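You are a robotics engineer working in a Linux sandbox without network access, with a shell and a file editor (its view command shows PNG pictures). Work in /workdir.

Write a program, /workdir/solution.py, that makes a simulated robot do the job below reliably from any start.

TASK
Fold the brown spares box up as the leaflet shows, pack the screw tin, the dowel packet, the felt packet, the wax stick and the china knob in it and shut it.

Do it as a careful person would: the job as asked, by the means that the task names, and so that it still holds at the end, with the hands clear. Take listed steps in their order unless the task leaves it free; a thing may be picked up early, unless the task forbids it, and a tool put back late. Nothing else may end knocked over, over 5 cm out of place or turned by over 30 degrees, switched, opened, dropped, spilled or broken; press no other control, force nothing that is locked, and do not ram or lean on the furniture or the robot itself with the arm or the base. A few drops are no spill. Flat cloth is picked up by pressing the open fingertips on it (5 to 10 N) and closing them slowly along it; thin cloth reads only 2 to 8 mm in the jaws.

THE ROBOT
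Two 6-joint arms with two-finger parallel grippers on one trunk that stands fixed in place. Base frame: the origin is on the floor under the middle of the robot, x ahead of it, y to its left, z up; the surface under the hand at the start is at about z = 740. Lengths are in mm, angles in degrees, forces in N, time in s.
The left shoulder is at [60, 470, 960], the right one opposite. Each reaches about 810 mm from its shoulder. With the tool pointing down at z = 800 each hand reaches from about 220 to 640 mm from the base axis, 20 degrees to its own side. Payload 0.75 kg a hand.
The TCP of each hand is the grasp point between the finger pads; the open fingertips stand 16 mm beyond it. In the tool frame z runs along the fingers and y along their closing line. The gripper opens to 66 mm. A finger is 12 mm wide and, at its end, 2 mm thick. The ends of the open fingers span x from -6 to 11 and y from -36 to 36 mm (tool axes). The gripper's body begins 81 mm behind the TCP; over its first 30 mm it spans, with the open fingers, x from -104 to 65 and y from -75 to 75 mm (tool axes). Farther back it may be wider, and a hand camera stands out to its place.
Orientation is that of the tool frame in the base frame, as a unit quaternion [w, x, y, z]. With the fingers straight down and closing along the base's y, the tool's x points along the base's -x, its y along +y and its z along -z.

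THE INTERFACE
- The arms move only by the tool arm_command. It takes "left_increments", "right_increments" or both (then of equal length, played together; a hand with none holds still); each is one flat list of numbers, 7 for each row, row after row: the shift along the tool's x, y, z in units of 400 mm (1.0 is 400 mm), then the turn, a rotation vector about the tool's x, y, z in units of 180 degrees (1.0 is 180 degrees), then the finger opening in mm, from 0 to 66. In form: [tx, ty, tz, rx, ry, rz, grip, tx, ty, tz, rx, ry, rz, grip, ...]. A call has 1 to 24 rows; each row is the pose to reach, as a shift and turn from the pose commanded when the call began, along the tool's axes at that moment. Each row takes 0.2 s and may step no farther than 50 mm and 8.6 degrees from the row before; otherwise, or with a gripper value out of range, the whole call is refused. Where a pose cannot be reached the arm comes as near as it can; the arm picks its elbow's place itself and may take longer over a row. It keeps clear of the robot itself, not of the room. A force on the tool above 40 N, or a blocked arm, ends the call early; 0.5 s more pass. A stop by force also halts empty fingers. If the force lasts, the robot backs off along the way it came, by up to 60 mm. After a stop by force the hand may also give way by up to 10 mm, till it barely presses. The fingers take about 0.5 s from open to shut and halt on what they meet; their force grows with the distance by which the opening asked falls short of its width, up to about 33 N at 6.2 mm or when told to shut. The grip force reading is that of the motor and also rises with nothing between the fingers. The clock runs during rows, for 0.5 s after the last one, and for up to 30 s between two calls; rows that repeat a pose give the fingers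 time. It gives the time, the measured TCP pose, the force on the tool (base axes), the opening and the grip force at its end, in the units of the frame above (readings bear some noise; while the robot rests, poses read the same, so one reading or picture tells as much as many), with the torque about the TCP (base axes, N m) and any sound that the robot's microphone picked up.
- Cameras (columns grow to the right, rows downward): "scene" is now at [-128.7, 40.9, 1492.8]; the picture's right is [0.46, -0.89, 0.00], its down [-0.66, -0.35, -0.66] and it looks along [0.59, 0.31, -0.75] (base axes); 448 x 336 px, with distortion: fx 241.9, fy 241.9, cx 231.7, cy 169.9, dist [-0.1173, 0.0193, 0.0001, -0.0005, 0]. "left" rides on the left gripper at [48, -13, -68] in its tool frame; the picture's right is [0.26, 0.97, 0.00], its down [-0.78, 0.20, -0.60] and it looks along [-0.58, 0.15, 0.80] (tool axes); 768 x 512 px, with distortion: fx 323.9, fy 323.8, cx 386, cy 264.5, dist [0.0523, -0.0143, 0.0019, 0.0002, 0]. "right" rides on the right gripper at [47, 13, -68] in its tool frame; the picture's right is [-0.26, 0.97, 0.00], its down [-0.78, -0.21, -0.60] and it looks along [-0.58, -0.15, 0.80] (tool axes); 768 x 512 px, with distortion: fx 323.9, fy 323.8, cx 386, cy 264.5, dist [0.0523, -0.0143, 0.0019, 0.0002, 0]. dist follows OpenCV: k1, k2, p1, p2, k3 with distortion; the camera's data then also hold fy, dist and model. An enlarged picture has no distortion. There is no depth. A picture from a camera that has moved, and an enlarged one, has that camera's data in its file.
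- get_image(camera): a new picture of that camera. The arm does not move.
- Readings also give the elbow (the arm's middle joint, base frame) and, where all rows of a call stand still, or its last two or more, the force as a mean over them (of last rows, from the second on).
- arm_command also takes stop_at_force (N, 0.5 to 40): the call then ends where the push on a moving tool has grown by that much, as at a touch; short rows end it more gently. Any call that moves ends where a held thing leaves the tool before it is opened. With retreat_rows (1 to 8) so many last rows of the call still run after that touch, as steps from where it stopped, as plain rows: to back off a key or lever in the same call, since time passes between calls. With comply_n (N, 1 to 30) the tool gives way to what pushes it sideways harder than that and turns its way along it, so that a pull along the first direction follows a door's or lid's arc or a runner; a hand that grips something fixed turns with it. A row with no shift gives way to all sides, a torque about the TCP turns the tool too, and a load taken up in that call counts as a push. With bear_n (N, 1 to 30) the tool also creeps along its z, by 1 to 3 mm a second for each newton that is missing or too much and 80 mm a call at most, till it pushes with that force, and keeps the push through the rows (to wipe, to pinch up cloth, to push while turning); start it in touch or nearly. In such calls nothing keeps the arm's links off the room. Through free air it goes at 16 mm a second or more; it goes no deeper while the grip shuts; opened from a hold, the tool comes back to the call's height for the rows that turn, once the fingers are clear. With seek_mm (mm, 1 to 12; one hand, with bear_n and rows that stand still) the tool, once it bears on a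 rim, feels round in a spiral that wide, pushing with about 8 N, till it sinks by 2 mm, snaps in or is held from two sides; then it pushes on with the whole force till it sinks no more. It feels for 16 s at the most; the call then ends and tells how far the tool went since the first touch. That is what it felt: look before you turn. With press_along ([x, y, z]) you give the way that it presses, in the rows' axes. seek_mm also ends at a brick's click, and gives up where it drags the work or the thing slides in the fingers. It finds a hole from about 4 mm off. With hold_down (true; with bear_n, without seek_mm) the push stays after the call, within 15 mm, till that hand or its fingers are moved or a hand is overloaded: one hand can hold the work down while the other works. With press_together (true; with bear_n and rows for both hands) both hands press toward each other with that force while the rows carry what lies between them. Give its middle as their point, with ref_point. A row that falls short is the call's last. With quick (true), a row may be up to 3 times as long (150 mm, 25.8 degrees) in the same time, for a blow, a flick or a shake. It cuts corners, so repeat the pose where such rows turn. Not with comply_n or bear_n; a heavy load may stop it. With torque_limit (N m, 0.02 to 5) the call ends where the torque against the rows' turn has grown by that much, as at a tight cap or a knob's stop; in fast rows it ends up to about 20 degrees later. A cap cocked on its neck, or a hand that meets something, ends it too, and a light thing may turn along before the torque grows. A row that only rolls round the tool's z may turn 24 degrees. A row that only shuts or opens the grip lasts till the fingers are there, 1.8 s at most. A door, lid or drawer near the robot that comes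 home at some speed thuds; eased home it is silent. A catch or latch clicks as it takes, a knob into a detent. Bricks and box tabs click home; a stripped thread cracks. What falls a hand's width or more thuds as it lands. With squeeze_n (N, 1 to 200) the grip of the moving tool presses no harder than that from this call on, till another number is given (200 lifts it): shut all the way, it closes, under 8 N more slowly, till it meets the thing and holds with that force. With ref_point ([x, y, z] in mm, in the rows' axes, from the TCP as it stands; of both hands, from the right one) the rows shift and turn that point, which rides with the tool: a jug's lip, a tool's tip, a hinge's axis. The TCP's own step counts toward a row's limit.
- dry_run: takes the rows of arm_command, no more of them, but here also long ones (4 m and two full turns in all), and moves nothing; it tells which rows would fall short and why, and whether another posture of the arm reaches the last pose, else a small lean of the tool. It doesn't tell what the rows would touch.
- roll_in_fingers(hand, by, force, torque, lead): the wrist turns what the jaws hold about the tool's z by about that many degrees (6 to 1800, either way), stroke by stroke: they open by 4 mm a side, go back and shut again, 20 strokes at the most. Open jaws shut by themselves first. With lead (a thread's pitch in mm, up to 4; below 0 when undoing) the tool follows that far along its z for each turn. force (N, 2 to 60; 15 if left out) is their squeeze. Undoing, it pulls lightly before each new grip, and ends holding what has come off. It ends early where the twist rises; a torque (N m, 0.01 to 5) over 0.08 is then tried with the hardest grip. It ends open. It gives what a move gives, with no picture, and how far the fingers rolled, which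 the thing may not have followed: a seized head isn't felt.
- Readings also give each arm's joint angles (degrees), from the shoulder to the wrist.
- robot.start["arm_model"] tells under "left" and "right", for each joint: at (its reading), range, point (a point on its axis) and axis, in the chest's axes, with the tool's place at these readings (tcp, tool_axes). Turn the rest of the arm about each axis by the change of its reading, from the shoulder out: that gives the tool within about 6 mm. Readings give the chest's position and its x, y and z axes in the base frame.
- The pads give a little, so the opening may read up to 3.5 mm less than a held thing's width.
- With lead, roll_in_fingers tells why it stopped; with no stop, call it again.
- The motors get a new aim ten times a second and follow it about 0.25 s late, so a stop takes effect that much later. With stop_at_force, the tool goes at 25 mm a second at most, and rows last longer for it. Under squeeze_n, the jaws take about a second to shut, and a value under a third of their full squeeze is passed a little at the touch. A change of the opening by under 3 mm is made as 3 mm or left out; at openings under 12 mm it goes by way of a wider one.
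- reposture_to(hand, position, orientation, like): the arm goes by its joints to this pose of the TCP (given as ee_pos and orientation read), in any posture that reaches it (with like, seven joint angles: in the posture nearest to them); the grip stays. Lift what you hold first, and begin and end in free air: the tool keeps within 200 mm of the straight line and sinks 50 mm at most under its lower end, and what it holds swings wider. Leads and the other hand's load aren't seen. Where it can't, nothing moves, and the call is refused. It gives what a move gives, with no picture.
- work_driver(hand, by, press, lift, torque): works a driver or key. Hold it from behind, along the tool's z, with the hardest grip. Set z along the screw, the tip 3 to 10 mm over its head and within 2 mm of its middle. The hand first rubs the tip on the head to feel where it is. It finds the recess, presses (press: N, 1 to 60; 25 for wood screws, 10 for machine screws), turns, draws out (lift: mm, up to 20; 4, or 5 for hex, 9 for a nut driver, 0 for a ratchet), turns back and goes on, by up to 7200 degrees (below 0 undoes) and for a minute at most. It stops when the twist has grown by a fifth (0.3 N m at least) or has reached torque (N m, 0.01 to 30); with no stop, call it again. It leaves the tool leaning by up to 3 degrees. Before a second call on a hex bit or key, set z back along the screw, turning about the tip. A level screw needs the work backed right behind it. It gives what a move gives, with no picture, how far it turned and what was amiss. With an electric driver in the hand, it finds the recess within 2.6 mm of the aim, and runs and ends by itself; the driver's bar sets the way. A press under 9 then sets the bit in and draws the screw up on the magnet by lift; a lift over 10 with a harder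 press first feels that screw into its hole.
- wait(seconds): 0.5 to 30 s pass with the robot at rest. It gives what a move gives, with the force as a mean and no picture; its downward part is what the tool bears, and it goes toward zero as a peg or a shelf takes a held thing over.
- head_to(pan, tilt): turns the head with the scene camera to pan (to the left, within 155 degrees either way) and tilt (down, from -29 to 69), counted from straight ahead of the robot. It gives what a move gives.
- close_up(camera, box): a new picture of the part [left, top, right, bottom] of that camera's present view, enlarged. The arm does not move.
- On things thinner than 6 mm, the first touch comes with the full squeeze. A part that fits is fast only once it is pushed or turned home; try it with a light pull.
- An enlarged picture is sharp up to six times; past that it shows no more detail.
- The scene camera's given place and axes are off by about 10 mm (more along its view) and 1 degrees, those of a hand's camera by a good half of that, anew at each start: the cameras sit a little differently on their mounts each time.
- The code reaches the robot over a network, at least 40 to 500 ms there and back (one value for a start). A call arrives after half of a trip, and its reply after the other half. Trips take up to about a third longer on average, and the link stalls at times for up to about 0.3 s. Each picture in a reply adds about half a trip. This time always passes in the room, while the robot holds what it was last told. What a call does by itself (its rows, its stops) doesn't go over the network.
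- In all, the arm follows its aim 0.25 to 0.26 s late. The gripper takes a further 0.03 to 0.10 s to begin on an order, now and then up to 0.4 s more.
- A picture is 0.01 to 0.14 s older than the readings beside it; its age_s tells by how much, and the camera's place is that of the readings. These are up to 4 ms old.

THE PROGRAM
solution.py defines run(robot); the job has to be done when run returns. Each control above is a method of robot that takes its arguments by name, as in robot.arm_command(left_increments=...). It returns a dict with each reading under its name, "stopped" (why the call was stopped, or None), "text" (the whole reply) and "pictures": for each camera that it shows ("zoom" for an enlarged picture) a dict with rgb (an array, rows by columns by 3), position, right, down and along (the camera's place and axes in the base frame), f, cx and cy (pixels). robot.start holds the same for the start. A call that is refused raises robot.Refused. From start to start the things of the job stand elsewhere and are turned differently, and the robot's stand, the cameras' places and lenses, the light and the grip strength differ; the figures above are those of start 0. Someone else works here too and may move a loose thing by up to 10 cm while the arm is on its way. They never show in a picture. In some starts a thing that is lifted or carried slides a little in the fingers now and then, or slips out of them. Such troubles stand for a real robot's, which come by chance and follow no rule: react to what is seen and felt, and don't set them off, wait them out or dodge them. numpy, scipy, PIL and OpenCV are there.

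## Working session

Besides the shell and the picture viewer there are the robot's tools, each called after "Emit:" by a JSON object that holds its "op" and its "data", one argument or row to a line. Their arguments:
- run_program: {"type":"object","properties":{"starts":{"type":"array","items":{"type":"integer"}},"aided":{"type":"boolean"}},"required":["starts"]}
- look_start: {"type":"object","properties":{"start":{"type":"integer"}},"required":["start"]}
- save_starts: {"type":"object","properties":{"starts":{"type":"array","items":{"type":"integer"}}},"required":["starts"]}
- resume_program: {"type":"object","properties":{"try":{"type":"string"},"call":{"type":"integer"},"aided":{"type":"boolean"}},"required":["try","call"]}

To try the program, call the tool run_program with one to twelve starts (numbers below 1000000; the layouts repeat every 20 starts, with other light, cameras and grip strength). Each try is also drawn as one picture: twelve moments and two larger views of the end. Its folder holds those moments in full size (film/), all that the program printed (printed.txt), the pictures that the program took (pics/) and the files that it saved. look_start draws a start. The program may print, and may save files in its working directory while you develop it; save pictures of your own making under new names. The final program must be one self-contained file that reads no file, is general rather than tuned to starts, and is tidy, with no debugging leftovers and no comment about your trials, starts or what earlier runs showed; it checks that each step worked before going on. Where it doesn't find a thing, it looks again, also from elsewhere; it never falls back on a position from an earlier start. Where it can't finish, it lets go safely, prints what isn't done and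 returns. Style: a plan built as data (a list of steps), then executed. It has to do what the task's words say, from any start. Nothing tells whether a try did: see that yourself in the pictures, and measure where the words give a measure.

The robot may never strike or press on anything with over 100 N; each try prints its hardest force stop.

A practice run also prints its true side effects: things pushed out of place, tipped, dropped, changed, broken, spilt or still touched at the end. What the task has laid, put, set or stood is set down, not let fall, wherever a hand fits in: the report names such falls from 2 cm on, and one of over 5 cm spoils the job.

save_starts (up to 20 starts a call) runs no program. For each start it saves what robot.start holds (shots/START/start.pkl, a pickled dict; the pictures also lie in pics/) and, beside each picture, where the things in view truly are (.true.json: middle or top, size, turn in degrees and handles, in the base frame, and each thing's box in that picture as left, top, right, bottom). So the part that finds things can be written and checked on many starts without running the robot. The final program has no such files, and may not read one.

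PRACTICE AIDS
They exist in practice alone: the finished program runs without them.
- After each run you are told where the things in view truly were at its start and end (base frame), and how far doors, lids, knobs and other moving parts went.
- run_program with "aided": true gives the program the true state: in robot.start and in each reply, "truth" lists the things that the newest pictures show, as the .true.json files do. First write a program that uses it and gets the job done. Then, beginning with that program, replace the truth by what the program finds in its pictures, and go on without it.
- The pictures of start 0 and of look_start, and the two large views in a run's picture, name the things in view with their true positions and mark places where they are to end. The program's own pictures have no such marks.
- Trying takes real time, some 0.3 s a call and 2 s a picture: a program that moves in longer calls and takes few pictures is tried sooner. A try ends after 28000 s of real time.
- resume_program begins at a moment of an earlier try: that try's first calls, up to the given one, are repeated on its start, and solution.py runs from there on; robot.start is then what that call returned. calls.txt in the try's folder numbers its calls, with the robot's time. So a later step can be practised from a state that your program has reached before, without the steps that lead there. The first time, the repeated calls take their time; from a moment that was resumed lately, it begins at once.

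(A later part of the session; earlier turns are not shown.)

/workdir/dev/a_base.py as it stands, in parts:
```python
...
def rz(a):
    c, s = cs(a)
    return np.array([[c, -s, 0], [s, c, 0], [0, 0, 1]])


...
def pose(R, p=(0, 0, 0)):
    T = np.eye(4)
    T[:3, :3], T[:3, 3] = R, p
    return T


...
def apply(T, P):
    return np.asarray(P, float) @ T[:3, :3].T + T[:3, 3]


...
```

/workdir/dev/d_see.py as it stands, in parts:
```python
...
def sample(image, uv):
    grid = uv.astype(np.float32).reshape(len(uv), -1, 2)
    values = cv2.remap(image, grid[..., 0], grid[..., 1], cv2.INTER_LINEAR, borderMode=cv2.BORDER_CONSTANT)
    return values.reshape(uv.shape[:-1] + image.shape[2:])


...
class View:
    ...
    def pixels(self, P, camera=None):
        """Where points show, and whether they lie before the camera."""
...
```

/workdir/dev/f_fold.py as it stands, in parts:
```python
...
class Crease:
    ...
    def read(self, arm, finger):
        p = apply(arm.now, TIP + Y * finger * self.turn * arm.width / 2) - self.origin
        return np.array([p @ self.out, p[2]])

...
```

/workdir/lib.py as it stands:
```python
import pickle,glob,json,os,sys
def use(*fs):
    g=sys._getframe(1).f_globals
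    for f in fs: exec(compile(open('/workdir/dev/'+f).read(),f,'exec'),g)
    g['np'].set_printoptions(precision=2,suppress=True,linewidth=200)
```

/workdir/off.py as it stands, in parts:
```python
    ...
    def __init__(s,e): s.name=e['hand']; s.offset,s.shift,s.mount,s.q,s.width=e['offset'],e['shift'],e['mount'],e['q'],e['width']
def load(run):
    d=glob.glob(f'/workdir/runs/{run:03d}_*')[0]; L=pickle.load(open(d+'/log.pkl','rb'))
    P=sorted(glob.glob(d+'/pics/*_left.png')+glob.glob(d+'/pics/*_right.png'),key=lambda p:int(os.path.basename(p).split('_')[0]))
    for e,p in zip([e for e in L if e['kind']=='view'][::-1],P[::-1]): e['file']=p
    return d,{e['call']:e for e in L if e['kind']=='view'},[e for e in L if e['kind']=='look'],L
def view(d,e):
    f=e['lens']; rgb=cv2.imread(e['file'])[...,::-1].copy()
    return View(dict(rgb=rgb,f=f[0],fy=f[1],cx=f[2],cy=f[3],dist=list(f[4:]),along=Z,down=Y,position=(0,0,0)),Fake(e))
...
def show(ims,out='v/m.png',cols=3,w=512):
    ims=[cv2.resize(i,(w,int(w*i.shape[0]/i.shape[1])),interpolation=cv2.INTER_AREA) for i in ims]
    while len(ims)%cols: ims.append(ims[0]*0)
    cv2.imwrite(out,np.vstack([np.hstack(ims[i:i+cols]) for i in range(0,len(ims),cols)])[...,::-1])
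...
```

Emit:
{"op": "run_program", "data": {
  "starts": [7,17,5,16,18,12],
  "aided": true
}}

```text
start 7: the program ran to its end; ended at 98 s after 77 calls; force stops 0; side effects: none; picture: runs/084_start7/film.png
truly, at the start (base frame, mm): brown spares box middle [423.0, 401.0, 741.0], turned 30.0 degrees; screw tin middle [457.0, 99.0, 753.0], turned -93.0 degrees; brown spares box inside top [423.0, 403.0, 743.0], turned 30.0 degrees; dowel packet middle [363.0, 80.0, 753.0], turned -87.0 degrees; felt packet middle [450.0, 15.0, 752.0], turned -101.0 degrees; wax stick middle [357.0, -36.0, 752.0], turned -98.0 degrees; china knob middle [447.0, -63.0, 756.0], turned -93.0 degrees; brown spares box back wall middle [369.0, 496.0, 741.0], turned to -0.0 degrees (shut 90.0, open 0.0); brown spares box left back ear middle [262.0, 432.0, 741.0], turned to 0.0 degrees (shut 90.0, open 0.0); brown spares box left side middle [316.0, 339.0, 741.0], turned to 0.0 degrees (shut 90.0, open 0.0); brown spares box right back ear middle [477.0, 556.0, 741.0], turned to 0.0 degrees (shut 90.0, open 0.0); brown spares box right side middle [531.0, 463.0, 741.0], turned to -0.0 degrees (shut 90.0, open 0.0); brown spares box lid middle [317.0, 586.0, 741.0], turned to -0.0 degrees (shut 90.0, open 0.0); brown spares box front wall middle [478.0, 306.0, 741.0], turned to -0.0 degrees (shut 90.0, open 0.0); brown spares box left lid wing middle [217.0, 532.0, 741.0], turned to 0.0 degrees (shut 90.0, open 0.0); brown spares box left front ear middle [370.0, 246.0, 741.0], turned to -0.0 degrees (shut 90.0, open 0.0)
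truly, at the end (base frame, mm): brown spares box middle [423.0, 401.0, 741.0], turned 30.0 degrees; screw tin middle [457.0, 99.0, 753.0], turned -93.0 degrees; brown spares box inside top [423.0, 403.0, 743.0], turned 30.0 degrees; dowel packet middle [363.0, 80.0, 753.0], turned -87.0 degrees; felt packet middle [450.0, 15.0, 752.0], turned -101.0 degrees; wax stick middle [357.0, -36.0, 752.0], turned -98.0 degrees; china knob middle [447.0, -63.0, 756.0], turned -93.0 degrees; flat grey tray middle [406.0, 19.0, 745.0], turned -93.0 degrees; brown spares box left front ear middle [370.0, 246.0, 741.0], turned to -0.0 degrees (shut 90.0, open 0.0); brown spares box inner wall middle [508.0, 253.0, 741.0], turned to -0.0 degrees (shut 90.0, open 0.0); brown spares box wall top middle [493.0, 280.0, 741.0], turned to -0.0 degrees (shut 90.0, open 0.0); brown spares box front wall middle [478.0, 306.0, 741.0], turned to -0.0 degrees (shut 90.0, open 0.0); brown spares box left side middle [316.0, 339.0, 741.0], turned to 0.0 degrees (shut 90.0, open 0.0); wardrobe tray middle [695.0, 20.0, 605.0], turned -90.0 degrees; box leaflet middle [752.0, 220.0, 873.0], turned -91.0 degrees; brown spares box left back ear middle [262.0, 432.0, 741.0], turned to 0.0 degrees (shut 90.0, open 0.0)
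truly, parts that move: brown spares box back wall turns from 90 (shut) to 0 (open) degrees: -0 at the start, -0 to -0 on the way, -0 at the end; brown spares box left back ear turns from 90 (shut) to 0 (open) degrees: 0 at the start, 0 to 0 on the way, 0 at the end; brown spares box left side turns from 90 (shut) to 0 (open) degrees: 0 at the start, 0 to 0 on the way, 0 at the end; brown spares box right back ear turns from 90 (shut) to 0 (open) degrees: 0 at the start, 0 to 0 on the way, 0 at the end; brown spares box right side turns from 90 (shut) to 0 (open) degrees: -0 at the start, -0 to -0 on the way, -0 at the end; brown spares box lid turns from 90 (shut) to 0 (open) degrees: -0 at the start, -0 to -0 on the way, -0 at the end; brown spares box front wall turns from 90 (shut) to 0 (open) degrees: -0 at the start, -0 to -0 on the way, -0 at the end; brown spares box left lid wing turns from 90 (shut) to 0 (open) degrees: 0 at the start, 0 to 0 on the way, 0 at the end

0@0 
1@1 calibrated 12 0.77 [ 0.   0.2 -0.2 -4.7 -1.9 -2.4] [ 0.  -0.   0.3]

2@61 
3@77

start 17: the program ran to its end; ended at 86 s after 76 calls; force stops 0; side effects: none; picture: runs/084_start17/film.png
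truly, at the start (base frame, mm): brown spares box middle [413.0, 380.0, 741.0], turned -29.0 degrees; screw tin middle [534.0, 16.0, 753.0], turned -158.0 degrees; brown spares box inside top [414.0, 382.0, 743.0], turned -29.0 degrees; dowel packet middle [476.0, 92.0, 753.0], turned -152.0 degrees; felt packet middle [455.0, -14.0, 752.0], turned -166.0 degrees; wax stick middle [369.0, 48.0, 752.0], turned -163.0 degrees; china knob middle [383.0, -46.0, 756.0], turned -158.0 degrees; brown spares box front wall middle [360.0, 285.0, 741.0], turned to -0.0 degrees (shut 90.0, open 0.0); brown spares box left front ear middle [252.0, 347.0, 741.0], turned to -0.0 degrees (shut 90.0, open 0.0); brown spares box wall top middle [344.0, 258.0, 741.0], turned to -0.0 degrees (shut 90.0, open 0.0); brown spares box left side middle [305.0, 441.0, 741.0], turned to 0.0 degrees (shut 90.0, open 0.0); brown spares box inner wall middle [329.0, 231.0, 741.0], turned to -0.0 degrees (shut 90.0, open 0.0); brown spares box right front ear middle [468.0, 225.0, 741.0], turned to -0.0 degrees (shut 90.0, open 0.0); brown spares box back wall middle [467.0, 475.0, 741.0], turned to -0.0 degrees (shut 90.0, open 0.0); brown spares box right side middle [521.0, 319.0, 741.0], turned to 0.0 degrees (shut 90.0, open 0.0); brown spares box left back ear middle [358.0, 535.0, 741.0], turned to 0.0 degrees (shut 90.0, open 0.0)
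truly, at the end (base frame, mm): brown spares box middle [413.0, 380.0, 741.0], turned -29.0 degrees; screw tin middle [534.0, 16.0, 753.0], turned -158.0 degrees; brown spares box inside top [414.0, 382.0, 743.0], turned -29.0 degrees; dowel packet middle [476.0, 92.0, 753.0], turned -152.0 degrees; felt packet middle [455.0, -14.0, 752.0], turned -166.0 degrees; wax stick middle [369.0, 48.0, 752.0], turned -163.0 degrees; china knob middle [383.0, -46.0, 756.0], turned -158.0 degrees; flat grey tray middle [440.0, 27.0, 745.0], turned -158.0 degrees; brown spares box inner wall middle [329.0, 231.0, 741.0], turned to -0.0 degrees (shut 90.0, open 0.0); brown spares box right front ear middle [468.0, 225.0, 741.0], turned to -0.0 degrees (shut 90.0, open 0.0); brown spares box wall top middle [344.0, 258.0, 741.0], turned to -0.0 degrees (shut 90.0, open 0.0); brown spares box front wall middle [360.0, 285.0, 741.0], turned to -0.0 degrees (shut 90.0, open 0.0); brown spares box right side middle [521.0, 319.0, 741.0], turned to 0.0 degrees (shut 90.0, open 0.0); brown spares box left front ear middle [252.0, 347.0, 741.0], turned to -0.0 degrees (shut 90.0, open 0.0); box leaflet middle [717.0, 208.0, 873.0], turned -89.0 degrees; wardrobe tray middle [645.0, 20.0, 605.0], turned -90.0 degrees
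truly, parts that move: brown spares box front wall turns from 90 (shut) to 0 (open) degrees: -0 at the start, -0 to -0 on the way, -0 at the end; brown spares box left front ear turns from 90 (shut) to 0 (open) degrees: -0 at the start, -0 to -0 on the way, -0 at the end; brown spares box wall top turns from 90 (shut) to 0 (open) degrees: -0 at the start, -0 to -0 on the way, -0 at the end; brown spares box left side turns from 90 (shut) to 0 (open) degrees: 0 at the start, 0 to 0 on the way, 0 at the end; brown spares box inner wall turns from 90 (shut) to 0 (open) degrees: -0 at the start, -0 to -0 on the way, -0 at the end; brown spares box right front ear turns from 90 (shut) to 0 (open) degrees: -0 at the start, -0 to -0 on the way, -0 at the end; brown spares box back wall turns from 90 (shut) to 0 (open) degrees: -0 at the start, -0 to -0 on the way, -0 at the end; brown spares box right side turns from 90 (shut) to 0 (open) degrees: 0 at the start, 0 to 0 on the way, 0 at the end

0@0 
1@1 calibrated 12 0.96 [ 0.  -0.1  0.1 -1.3 -0.4 -2.9] [ 0.  -0.  -0.7]

2@60 
3@76

start 5: the program ran to its end; ended at 126 s after 78 calls; force stops 0; side effects: none; picture: runs/084_start5/film.png
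truly, at the start (base frame, mm): brown spares box middle [466.0, 350.0, 741.0], turned 19.0 degrees; screw tin middle [387.0, -89.0, 753.0], turned 71.0 degrees; brown spares box inside top [466.0, 352.0, 743.0], turned 19.0 degrees; dowel packet middle [482.0, -96.0, 753.0], turned 77.0 degrees; felt packet middle [417.0, -10.0, 752.0], turned 63.0 degrees; wax stick middle [521.0, 14.0, 752.0], turned 66.0 degrees; china knob middle [441.0, 65.0, 756.0], turned 71.0 degrees; flat grey tray middle [458.0, -26.0, 745.0], turned 71.0 degrees; brown spares box left side middle [349.0, 310.0, 741.0], turned to 0.0 degrees (shut 90.0, open 0.0); brown spares box left front ear middle [383.0, 208.0, 741.0], turned to -0.0 degrees (shut 90.0, open 0.0); brown spares box left back ear middle [314.0, 412.0, 741.0], turned to 0.0 degrees (shut 90.0, open 0.0); brown spares box front wall middle [501.0, 246.0, 741.0], turned to -0.0 degrees (shut 90.0, open 0.0); brown spares box wall top middle [511.0, 217.0, 741.0], turned to -0.0 degrees (shut 90.0, open 0.0); brown spares box back wall middle [431.0, 453.0, 741.0], turned to -0.0 degrees (shut 90.0, open 0.0); brown spares box inner wall middle [521.0, 188.0, 741.0], turned to -0.0 degrees (shut 90.0, open 0.0); brown spares box left lid wing middle [289.0, 519.0, 741.0], turned to 0.0 degrees (shut 90.0, open 0.0)
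truly, at the end (base frame, mm): brown spares box middle [466.0, 350.0, 741.0], turned 19.0 degrees; screw tin middle [387.0, -89.0, 753.0], turned 71.0 degrees; brown spares box inside top [466.0, 352.0, 743.0], turned 19.0 degrees; dowel packet middle [482.0, -96.0, 753.0], turned 77.0 degrees; felt packet middle [417.0, -10.0, 752.0], turned 63.0 degrees; wax stick middle [521.0, 14.0, 752.0], turned 66.0 degrees; china knob middle [441.0, 65.0, 756.0], turned 71.0 degrees; flat grey tray middle [458.0, -26.0, 745.0], turned 71.0 degrees; brown spares box left front ear middle [383.0, 208.0, 741.0], turned to -0.0 degrees (shut 90.0, open 0.0); brown spares box inner wall middle [521.0, 188.0, 741.0], turned to -0.0 degrees (shut 90.0, open 0.0); brown spares box wall top middle [511.0, 217.0, 741.0], turned to -0.0 degrees (shut 90.0, open 0.0); brown spares box front wall middle [501.0, 246.0, 741.0], turned to -0.0 degrees (shut 90.0, open 0.0); brown spares box left side middle [349.0, 310.0, 741.0], turned to 0.0 degrees (shut 90.0, open 0.0); box leaflet middle [744.0, 162.0, 873.0], turned -90.0 degrees; brown spares box left back ear middle [314.0, 412.0, 741.0], turned to 0.0 degrees (shut 90.0, open 0.0); wardrobe tray middle [695.0, -30.0, 605.0], turned -90.0 degrees
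truly, parts that move: brown spares box left side turns from 90 (shut) to 0 (open) degrees: 0 at the start, 0 to 0 on the way, 0 at the end; brown spares box left front ear turns from 90 (shut) to 0 (open) degrees: -0 at the start, -0 to -0 on the way, -0 at the end; brown spares box left back ear turns from 90 (shut) to 0 (open) degrees: 0 at the start, 0 to 0 on the way, 0 at the end; brown spares box front wall turns from 90 (shut) to 0 (open) degrees: -0 at the start, -0 to -0 on the way, -0 at the end; brown spares box wall top turns from 90 (shut) to 0 (open) degrees: -0 at the start, -0 to -0 on the way, -0 at the end; brown spares box back wall turns from 90 (shut) to 0 (open) degrees: -0 at the start, -0 to -0 on the way, -0 at the end; brown spares box inner wall turns from 90 (shut) to 0 (open) degrees: -0 at the start, -0 to -0 on the way, -0 at the end; brown spares box left lid wing turns from 90 (shut) to 0 (open) degrees: 0 at the start, 0 to 0 on the way, 0 at the end

0@0 
1@1 calibrated 12 0.9 [ 0.   0.2 -0.2 -0.5 -0.9  1.6] [-0.  -0.   0.7]

2@62 
3@78

start 16: the program ran to its end; ended at 104 s after 75 calls; force stops 0; side effects: none; picture: runs/084_start16/film.png
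truly, at the start (base frame, mm): brown spares box middle [448.0, 349.0, 741.0], turned -3.0 degrees; screw tin middle [406.0, 44.0, 753.0], turned -19.0 degrees; brown spares box inside top [448.0, 351.0, 743.0], turned -3.0 degrees; dowel packet middle [400.0, -51.0, 753.0], turned -13.0 degrees; felt packet middle [486.0, 15.0, 752.0], turned -27.0 degrees; wax stick middle [510.0, -88.0, 752.0], turned -24.0 degrees; china knob middle [560.0, -8.0, 756.0], turned -19.0 degrees; flat grey tray middle [470.0, -26.0, 745.0], turned -19.0 degrees; brown spares box inner wall middle [440.0, 179.0, 741.0], turned to -0.0 degrees (shut 90.0, open 0.0); brown spares box left front ear middle [319.0, 247.0, 741.0], turned to -0.0 degrees (shut 90.0, open 0.0); brown spares box wall top middle [441.0, 209.0, 741.0], turned to -0.0 degrees (shut 90.0, open 0.0); brown spares box front wall middle [443.0, 240.0, 741.0], turned to -0.0 degrees (shut 90.0, open 0.0); brown spares box left side middle [324.0, 355.0, 741.0], turned to 0.0 degrees (shut 90.0, open 0.0); brown spares box right front ear middle [567.0, 236.0, 741.0], turned to -0.0 degrees (shut 90.0, open 0.0)
truly, at the end (base frame, mm): brown spares box middle [448.0, 349.0, 741.0], turned -3.0 degrees; screw tin middle [406.0, 44.0, 753.0], turned -19.0 degrees; brown spares box inside top [448.0, 351.0, 743.0], turned -3.0 degrees; dowel packet middle [400.0, -51.0, 753.0], turned -13.0 degrees; felt packet middle [486.0, 15.0, 752.0], turned -27.0 degrees; wax stick middle [510.0, -88.0, 752.0], turned -24.0 degrees; china knob middle [560.0, -8.0, 756.0], turned -19.0 degrees; flat grey tray middle [470.0, -26.0, 745.0], turned -19.0 degrees; brown spares box inner wall middle [440.0, 179.0, 741.0], turned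 to -0.0 degrees (shut 90.0, open 0.0); brown spares box wall top middle [441.0, 209.0, 741.0], turned to -0.0 degrees (shut 90.0, open 0.0); brown spares box front wall middle [443.0, 240.0, 741.0], turned to -0.0 degrees (shut 90.0, open 0.0); brown spares box left front ear middle [319.0, 247.0, 741.0], turned to -0.0 degrees (shut 90.0, open 0.0); brown spares box right front ear middle [567.0, 236.0, 741.0], turned to -0.0 degrees (shut 90.0, open 0.0); brown spares box left side middle [324.0, 355.0, 741.0], turned to 0.0 degrees (shut 90.0, open 0.0); brown spares box right side middle [572.0, 343.0, 741.0], turned to 0.0 degrees (shut 90.0, open 0.0); box leaflet middle [762.0, 201.0, 873.0], turned -88.0 degrees
truly, parts that move: brown spares box inner wall turns from 90 (shut) to 0 (open) degrees: -0 at the start, -0 to -0 on the way, -0 at the end; brown spares box left front ear turns from 90 (shut) to 0 (open) degrees: -0 at the start, -0 to -0 on the way, -0 at the end; brown spares box wall top turns from 90 (shut) to 0 (open) degrees: -0 at the start, -0 to -0 on the way, -0 at the end; brown spares box front wall turns from 90 (shut) to 0 (open) degrees: -0 at the start, -0 to -0 on the way, -0 at the end; brown spares box left side turns from 90 (shut) to 0 (open) degrees: 0 at the start, 0 to 0 on the way, 0 at the end; brown spares box right front ear turns from 90 (shut) to 0 (open) degrees: -0 at the start, -0 to -0 on the way, -0 at the end; brown spares box left back ear turns from 90 (shut) to 0 (open) degrees: 0 at the start, 0 to 0 on the way, 0 at the end; brown spares box back wall turns from 90 (shut) to 0 (open) degrees: -0 at the start, -0 to -0 on the way, -0 at the end

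0@0 
1@1 calibrated 12 0.96 [ 0.  -0.1  0.1 -0.5  1.7  2.4] [ 0.  -0.  -0.2]

2@59 
3@75

start 18: the program ran to its end; ended at 82 s after 72 calls; force stops 0; side effects: none; picture: runs/084_start18/film.png
truly, at the start (base frame, mm): brown spares box middle [489.0, 378.0, 741.0], turned 15.0 degrees; screw tin middle [372.0, -31.0, 753.0], turned 68.0 degrees; brown spares box inside top [489.0, 379.0, 743.0], turned 15.0 degrees; dowel packet middle [466.0, -43.0, 753.0], turned 74.0 degrees; felt packet middle [406.0, 47.0, 752.0], turned 60.0 degrees; wax stick middle [510.0, 65.0, 752.0], turned 63.0 degrees; china knob middle [433.0, 120.0, 756.0], turned 68.0 degrees; flat grey tray middle [446.0, 29.0, 745.0], turned 68.0 degrees; brown spares box left side middle [369.0, 346.0, 741.0], turned to 0.0 degrees (shut 90.0, open 0.0); brown spares box left front ear middle [397.0, 242.0, 741.0], turned to -0.0 degrees (shut 90.0, open 0.0); brown spares box front wall middle [517.0, 272.0, 741.0], turned to -0.0 degrees (shut 90.0, open 0.0); brown spares box left back ear middle [342.0, 450.0, 741.0], turned to 0.0 degrees (shut 90.0, open 0.0); brown spares box wall top middle [525.0, 242.0, 741.0], turned to -0.0 degrees (shut 90.0, open 0.0); brown spares box back wall middle [461.0, 483.0, 741.0], turned to -0.0 degrees (shut 90.0, open 0.0); brown spares box inner wall middle [533.0, 213.0, 741.0], turned to -0.0 degrees (shut 90.0, open 0.0); brown spares box right side middle [609.0, 410.0, 741.0], turned to 0.0 degrees (shut 90.0, open 0.0)
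truly, at the end (base frame, mm): brown spares box middle [489.0, 378.0, 741.0], turned 15.0 degrees; screw tin middle [372.0, -31.0, 753.0], turned 68.0 degrees; brown spares box inside top [489.0, 379.0, 743.0], turned 15.0 degrees; dowel packet middle [466.0, -43.0, 753.0], turned 74.0 degrees; felt packet middle [406.0, 47.0, 752.0], turned 60.0 degrees; wax stick middle [510.0, 65.0, 752.0], turned 63.0 degrees; china knob middle [433.0, 120.0, 756.0], turned 68.0 degrees; flat grey tray middle [446.0, 29.0, 745.0], turned 68.0 degrees; brown spares box left front ear middle [397.0, 242.0, 741.0], turned to -0.0 degrees (shut 90.0, open 0.0); brown spares box inner wall middle [533.0, 213.0, 741.0], turned to -0.0 degrees (shut 90.0, open 0.0); brown spares box wall top middle [525.0, 242.0, 741.0], turned to -0.0 degrees (shut 90.0, open 0.0); brown spares box front wall middle [517.0, 272.0, 741.0], turned to -0.0 degrees (shut 90.0, open 0.0); brown spares box left side middle [369.0, 346.0, 741.0], turned to 0.0 degrees (shut 90.0, open 0.0); box leaflet middle [753.0, 180.0, 873.0], turned -95.0 degrees; brown spares box left back ear middle [342.0, 450.0, 741.0], turned to 0.0 degrees (shut 90.0, open 0.0)
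truly, parts that move: brown spares box left side turns from 90 (shut) to 0 (open) degrees: 0 at the start, 0 to 0 on the way, 0 at the end; brown spares box left front ear turns from 90 (shut) to 0 (open) degrees: -0 at the start, -0 to -0 on the way, -0 at the end; brown spares box front wall turns from 90 (shut) to 0 (open) degrees: -0 at the start, -0 to -0 on the way, -0 at the end; brown spares box left back ear turns from 90 (shut) to 0 (open) degrees: 0 at the start, 0 to 0 on the way, 0 at the end; brown spares box wall top turns from 90 (shut) to 0 (open) degrees: -0 at the start, -0 to -0 on the way, -0 at the end; brown spares box back wall turns from 90 (shut) to 0 (open) degrees: -0 at the start, -0 to -0 on the way, -0 at the end; brown spares box inner wall turns from 90 (shut) to 0 (open) degrees: -0 at the start, -0 to -0 on the way, -0 at the end; brown spares box right side turns from 90 (shut) to 0 (open) degrees: 0 at the start, 0 to 0 on the way, 0 at the end

0@0 
1@1 calibrated 11 0.94 [ 0.   0.1 -0.2 -0.2 -1.4  2.8] [ 0.  -0.  -0.3]

2@56 
3@72

start 12: the program ran to its end; ended at 104 s after 72 calls; force stops 0; side effects: none; picture: runs/084_start12/film.png
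truly, at the start (base frame, mm): brown spares box middle [468.0, 365.0, 741.0], turned 10.0 degrees; screw tin middle [551.0, -50.0, 753.0], turned -173.0 degrees; brown spares box inside top [467.0, 367.0, 743.0], turned 10.0 degrees; dowel packet middle [515.0, 38.0, 753.0], turned -167.0 degrees; felt packet middle [467.0, -59.0, 752.0], turned 179.0 degrees; wax stick middle [400.0, 23.0, 752.0], turned -178.0 degrees; china knob middle [389.0, -71.0, 756.0], turned -173.0 degrees; flat grey tray middle [463.0, -15.0, 745.0], turned -173.0 degrees; brown spares box left front ear middle [365.0, 237.0, 741.0], turned to -0.0 degrees (shut 90.0, open 0.0); brown spares box left side middle [346.0, 343.0, 741.0], turned to 0.0 degrees (shut 90.0, open 0.0); brown spares box front wall middle [488.0, 258.0, 741.0], turned to -0.0 degrees (shut 90.0, open 0.0); brown spares box wall top middle [493.0, 227.0, 741.0], turned to -0.0 degrees (shut 90.0, open 0.0); brown spares box inner wall middle [499.0, 198.0, 741.0], turned to -0.0 degrees (shut 90.0, open 0.0); brown spares box left back ear middle [326.0, 449.0, 741.0], turned to 0.0 degrees (shut 90.0, open 0.0); brown spares box back wall middle [448.0, 473.0, 741.0], turned to -0.0 degrees (shut 90.0, open 0.0); brown spares box right front ear middle [609.0, 282.0, 741.0], turned to -0.0 degrees (shut 90.0, open 0.0)
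truly, at the end (base frame, mm): brown spares box middle [468.0, 365.0, 741.0], turned 10.0 degrees; screw tin middle [551.0, -50.0, 753.0], turned -173.0 degrees; brown spares box inside top [467.0, 367.0, 743.0], turned 10.0 degrees; dowel packet middle [515.0, 38.0, 753.0], turned -167.0 degrees; felt packet middle [467.0, -59.0, 752.0], turned 179.0 degrees; wax stick middle [400.0, 23.0, 752.0], turned -178.0 degrees; china knob middle [389.0, -71.0, 756.0], turned -173.0 degrees; flat grey tray middle [463.0, -15.0, 745.0], turned -173.0 degrees; brown spares box inner wall middle [499.0, 198.0, 741.0], turned to -0.0 degrees (shut 90.0, open 0.0); brown spares box left front ear middle [365.0, 237.0, 741.0], turned to -0.0 degrees (shut 90.0, open 0.0); brown spares box wall top middle [493.0, 227.0, 741.0], turned to -0.0 degrees (shut 90.0, open 0.0); brown spares box front wall middle [488.0, 258.0, 741.0], turned to -0.0 degrees (shut 90.0, open 0.0); brown spares box left side middle [346.0, 343.0, 741.0], turned to 0.0 degrees (shut 90.0, open 0.0); box leaflet middle [754.0, 192.0, 873.0], turned -90.0 degrees; wardrobe tray middle [695.0, 20.0, 605.0], turned -90.0 degrees; brown spares box right side middle [590.0, 388.0, 741.0], turned to 0.0 degrees (shut 90.0, open 0.0)
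truly, parts that move: brown spares box left front ear turns from 90 (shut) to 0 (open) degrees: -0 at the start, -0 to -0 on the way, -0 at the end; brown spares box left side turns from 90 (shut) to 0 (open) degrees: 0 at the start, 0 to 0 on the way, 0 at the end; brown spares box front wall turns from 90 (shut) to 0 (open) degrees: -0 at the start, -0 to -0 on the way, -0 at the end; brown spares box wall top turns from 90 (shut) to 0 (open) degrees: -0 at the start, -0 to -0 on the way, -0 at the end; brown spares box inner wall turns from 90 (shut) to 0 (open) degrees: -0 at the start, -0 to -0 on the way, -0 at the end; brown spares box left back ear turns from 90 (shut) to 0 (open) degrees: 0 at the start, 0 to 0 on the way, 0 at the end; brown spares box back wall turns from 90 (shut) to 0 (open) degrees: -0 at the start, -0 to -0 on the way, -0 at the end; brown spares box right front ear turns from 90 (shut) to 0 (open) degrees: -0 at the start, -0 to -0 on the way, -0 at the end

0@0 
1@1 calibrated 11 0.95 [ 0.  -0.  -0.   0.7 -1.6 -1.9] [-0.  -0.   0.3]

2@56 
3@72
```

```bash
cd /workdir; python3 - <<'EOF'
s=open('off.py').read()
s=s.replace("""def load(run):
    d=glob.glob(f'/workdir/runs/{run:03d}_*')[0];""","""def load(run,start='*'):
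    d=glob.glob(f'/workdir/runs/{run:03d}_start{start}')[0];""")
open('off.py','w').write(s)
EOF
python3 - <<'EOF'
from off import *
ims=[]
for s in (7,17,5,16,18,12):
    d,V,K,L=load(84,s); E=list(V.values())[-4:]
    ims+=[view(d,e).rgb[:360] for e in (E[0],E[3])]
show(ims,cols=3,w=600)
EOF
```

```text
(no output)
```

View /workdir/v/m.png

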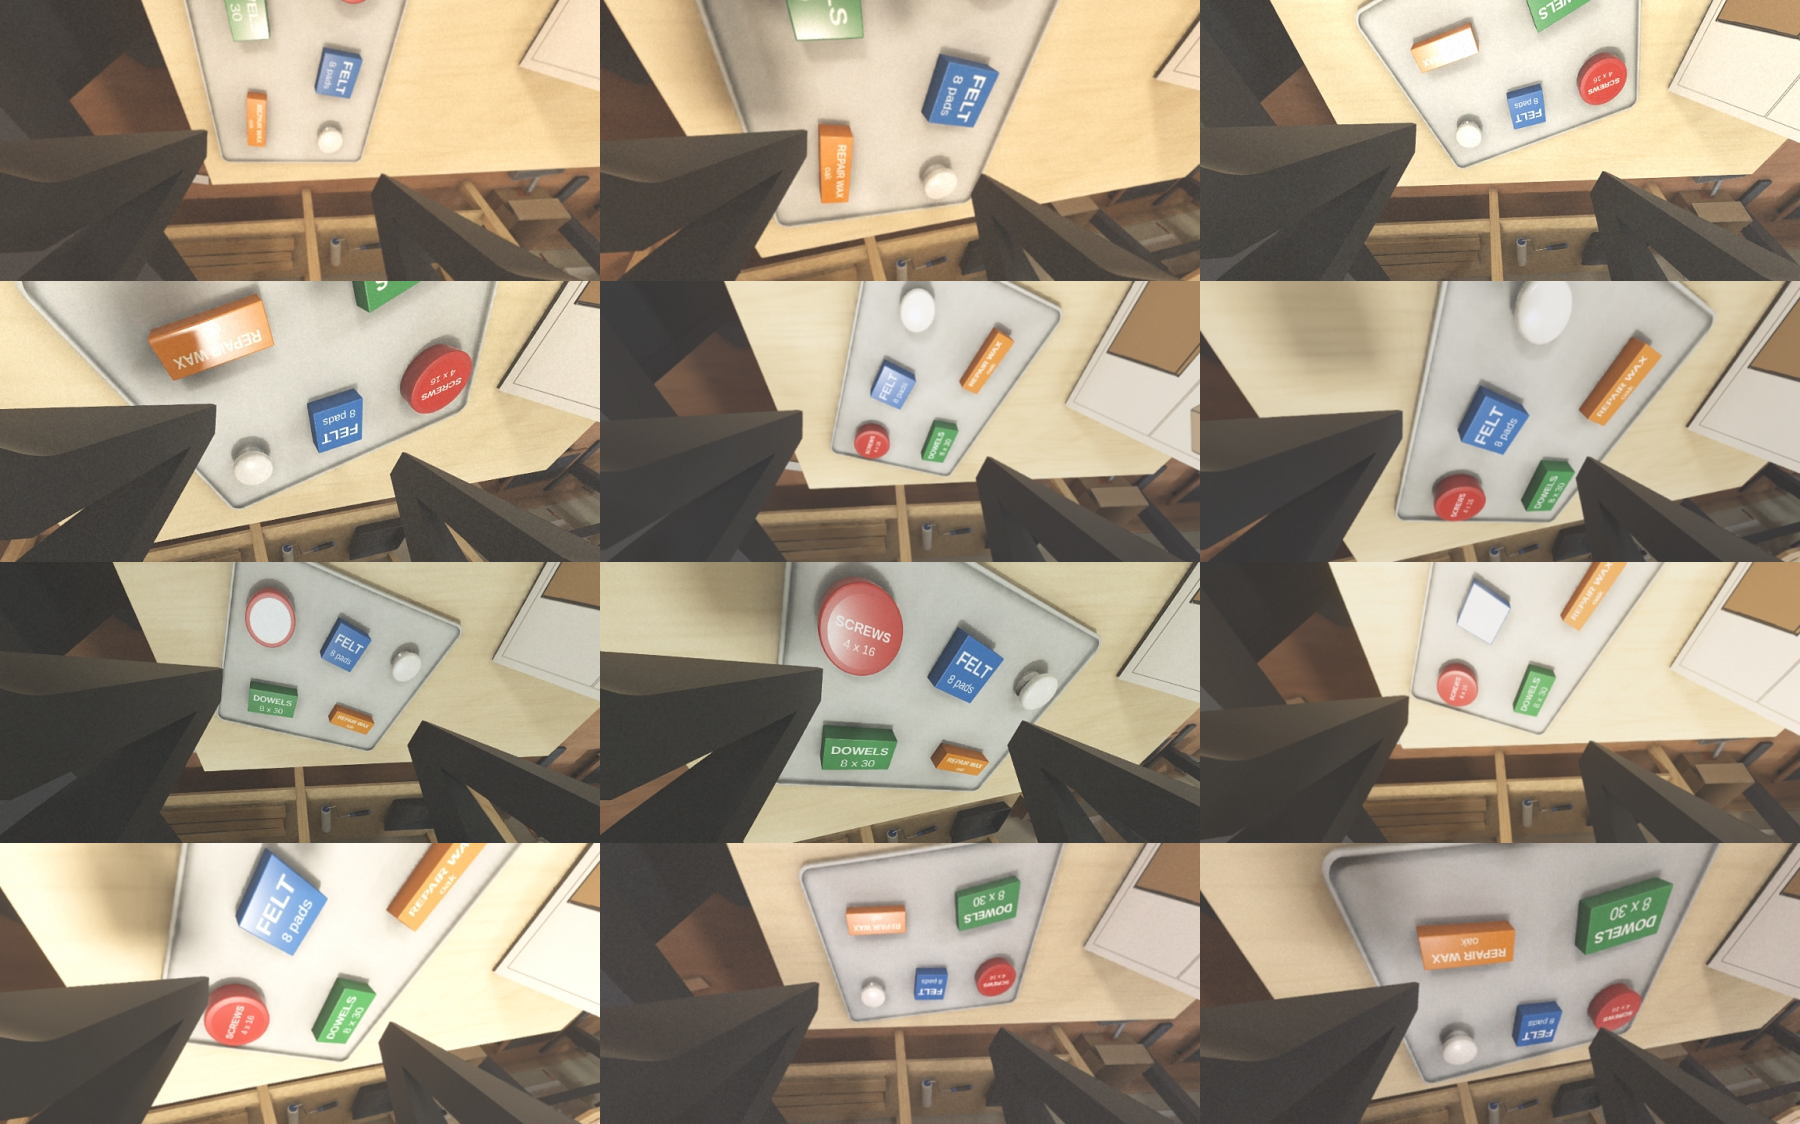

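```bash
cd /workdir; cat > t18.py <<'EOF'
from off import *
import colorsys
for s in (7,17,5,16,18,12):
    d,V,K,L=load(84,s); E=list(V.values())[-4:]; vs=[view(d,e) for e in E]; T={}
    for e in V.values(): T.update(e['truth'])
    G=L[-1]['gauge']; out=''
    for n in ('screw tin','dowel packet','felt packet','wax stick','china knob','brown spares box','flat grey tray'):
        t=T[n]; p=apply(G,t['centre']); p[2]=t['foot_top_z'][1]; px=[]
        P=p+np.array([(a,b,0) for a in range(-8,9,2) for b in range(-8,9,2)])
        if 'box' in n: P=P+(0,-150,0)
        if 'tray' in n: P=apply(G@pose(rz(t['yaw']),t['centre']),P-p+(0,-85,-6))
        for v in vs:
            uv=v.pixels(P)
            if sample(v.clear,uv).min()>.9: px.append(np.median(sample(cv2.cvtColor(v.rgb,cv2.COLOR_RGB2HSV),uv),0))
        px=np.array(px).reshape(-1,3)
        if len(px): out+=' %s h%d s%d-%d v%d'%(n[:4],2*np.median(px[:,0]),px[:,1].min(),px[:,1].max(),np.median(px[:,2]))
    print(s,out)
d,V,K,L=load(84,16); e=list(V.values())[-1]; v=view(d,e); T=e['truth']; G=L[-1]['gauge']; ims=[]
for s,k in ((16,-1),(5,-1),(12,-1),(12,-3)):
    d,V,K,L=load(84,s); e=list(V.values())[k]; v=view(d,e); T={}; [T.update(x['truth']) for x in V.values()]; G=L[-1]['gauge']
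    u=v.pixels(apply(G,T['china knob']['centre'])).astype(int); ims.append(np.pad(v.rgb,((80,80),(80,80),(0,0)))[u[1]:u[1]+160,u[0]:u[0]+160])
show(ims,cols=4,w=400)
EOF
python3 t18.py
```

```text
7  scre h7 s138-156 v229 dowe h82 s55-55 v207 felt h215 s55-103 v185 wax  h29 s127-161 v249 chin h46 s20-39 v254 brow h32 s109-109 v178 flat h36 s45-53 v233
17  scre h6 s139-154 v222 dowe h117 s92-94 v174 felt h214 s102-127 v196 wax  h50 s1-28 v255 chin h60 s8-21 v254 brow h34 s90-90 v194 flat h44 s23-23 v239
5  scre h4 s130-143 v196 dowe h122 s65-67 v170 felt h217 s52-113 v191 wax  h32 s129-139 v225 chin h39 s5-6 v234 brow h34 s81-81 v184 flat h45 s15-17 v206
16  scre h76 s6-133 v216 dowe h124 s68-87 v155 felt h214 s112-139 v174 wax  h34 s139-152 v209 chin h73 s9-10 v220 brow h38 s83-83 v162 flat h72 s13-15 v196
18  scre h8 s90-130 v244 dowe h113 s71-76 v208 felt h122 s0-85 v238 wax  h34 s107-112 v249 chin h0 s0-0 v255 brow h36 s85-85 v242 flat h44 s8-19 v249
12  scre h4 s111-131 v203 dowe h118 s59-67 v158 felt h220 s98-100 v188 wax  h25 s52-143 v233 chin h24 s17-18 v243 brow h30 s85-85 v172 flat h28 s17-18 v209
```

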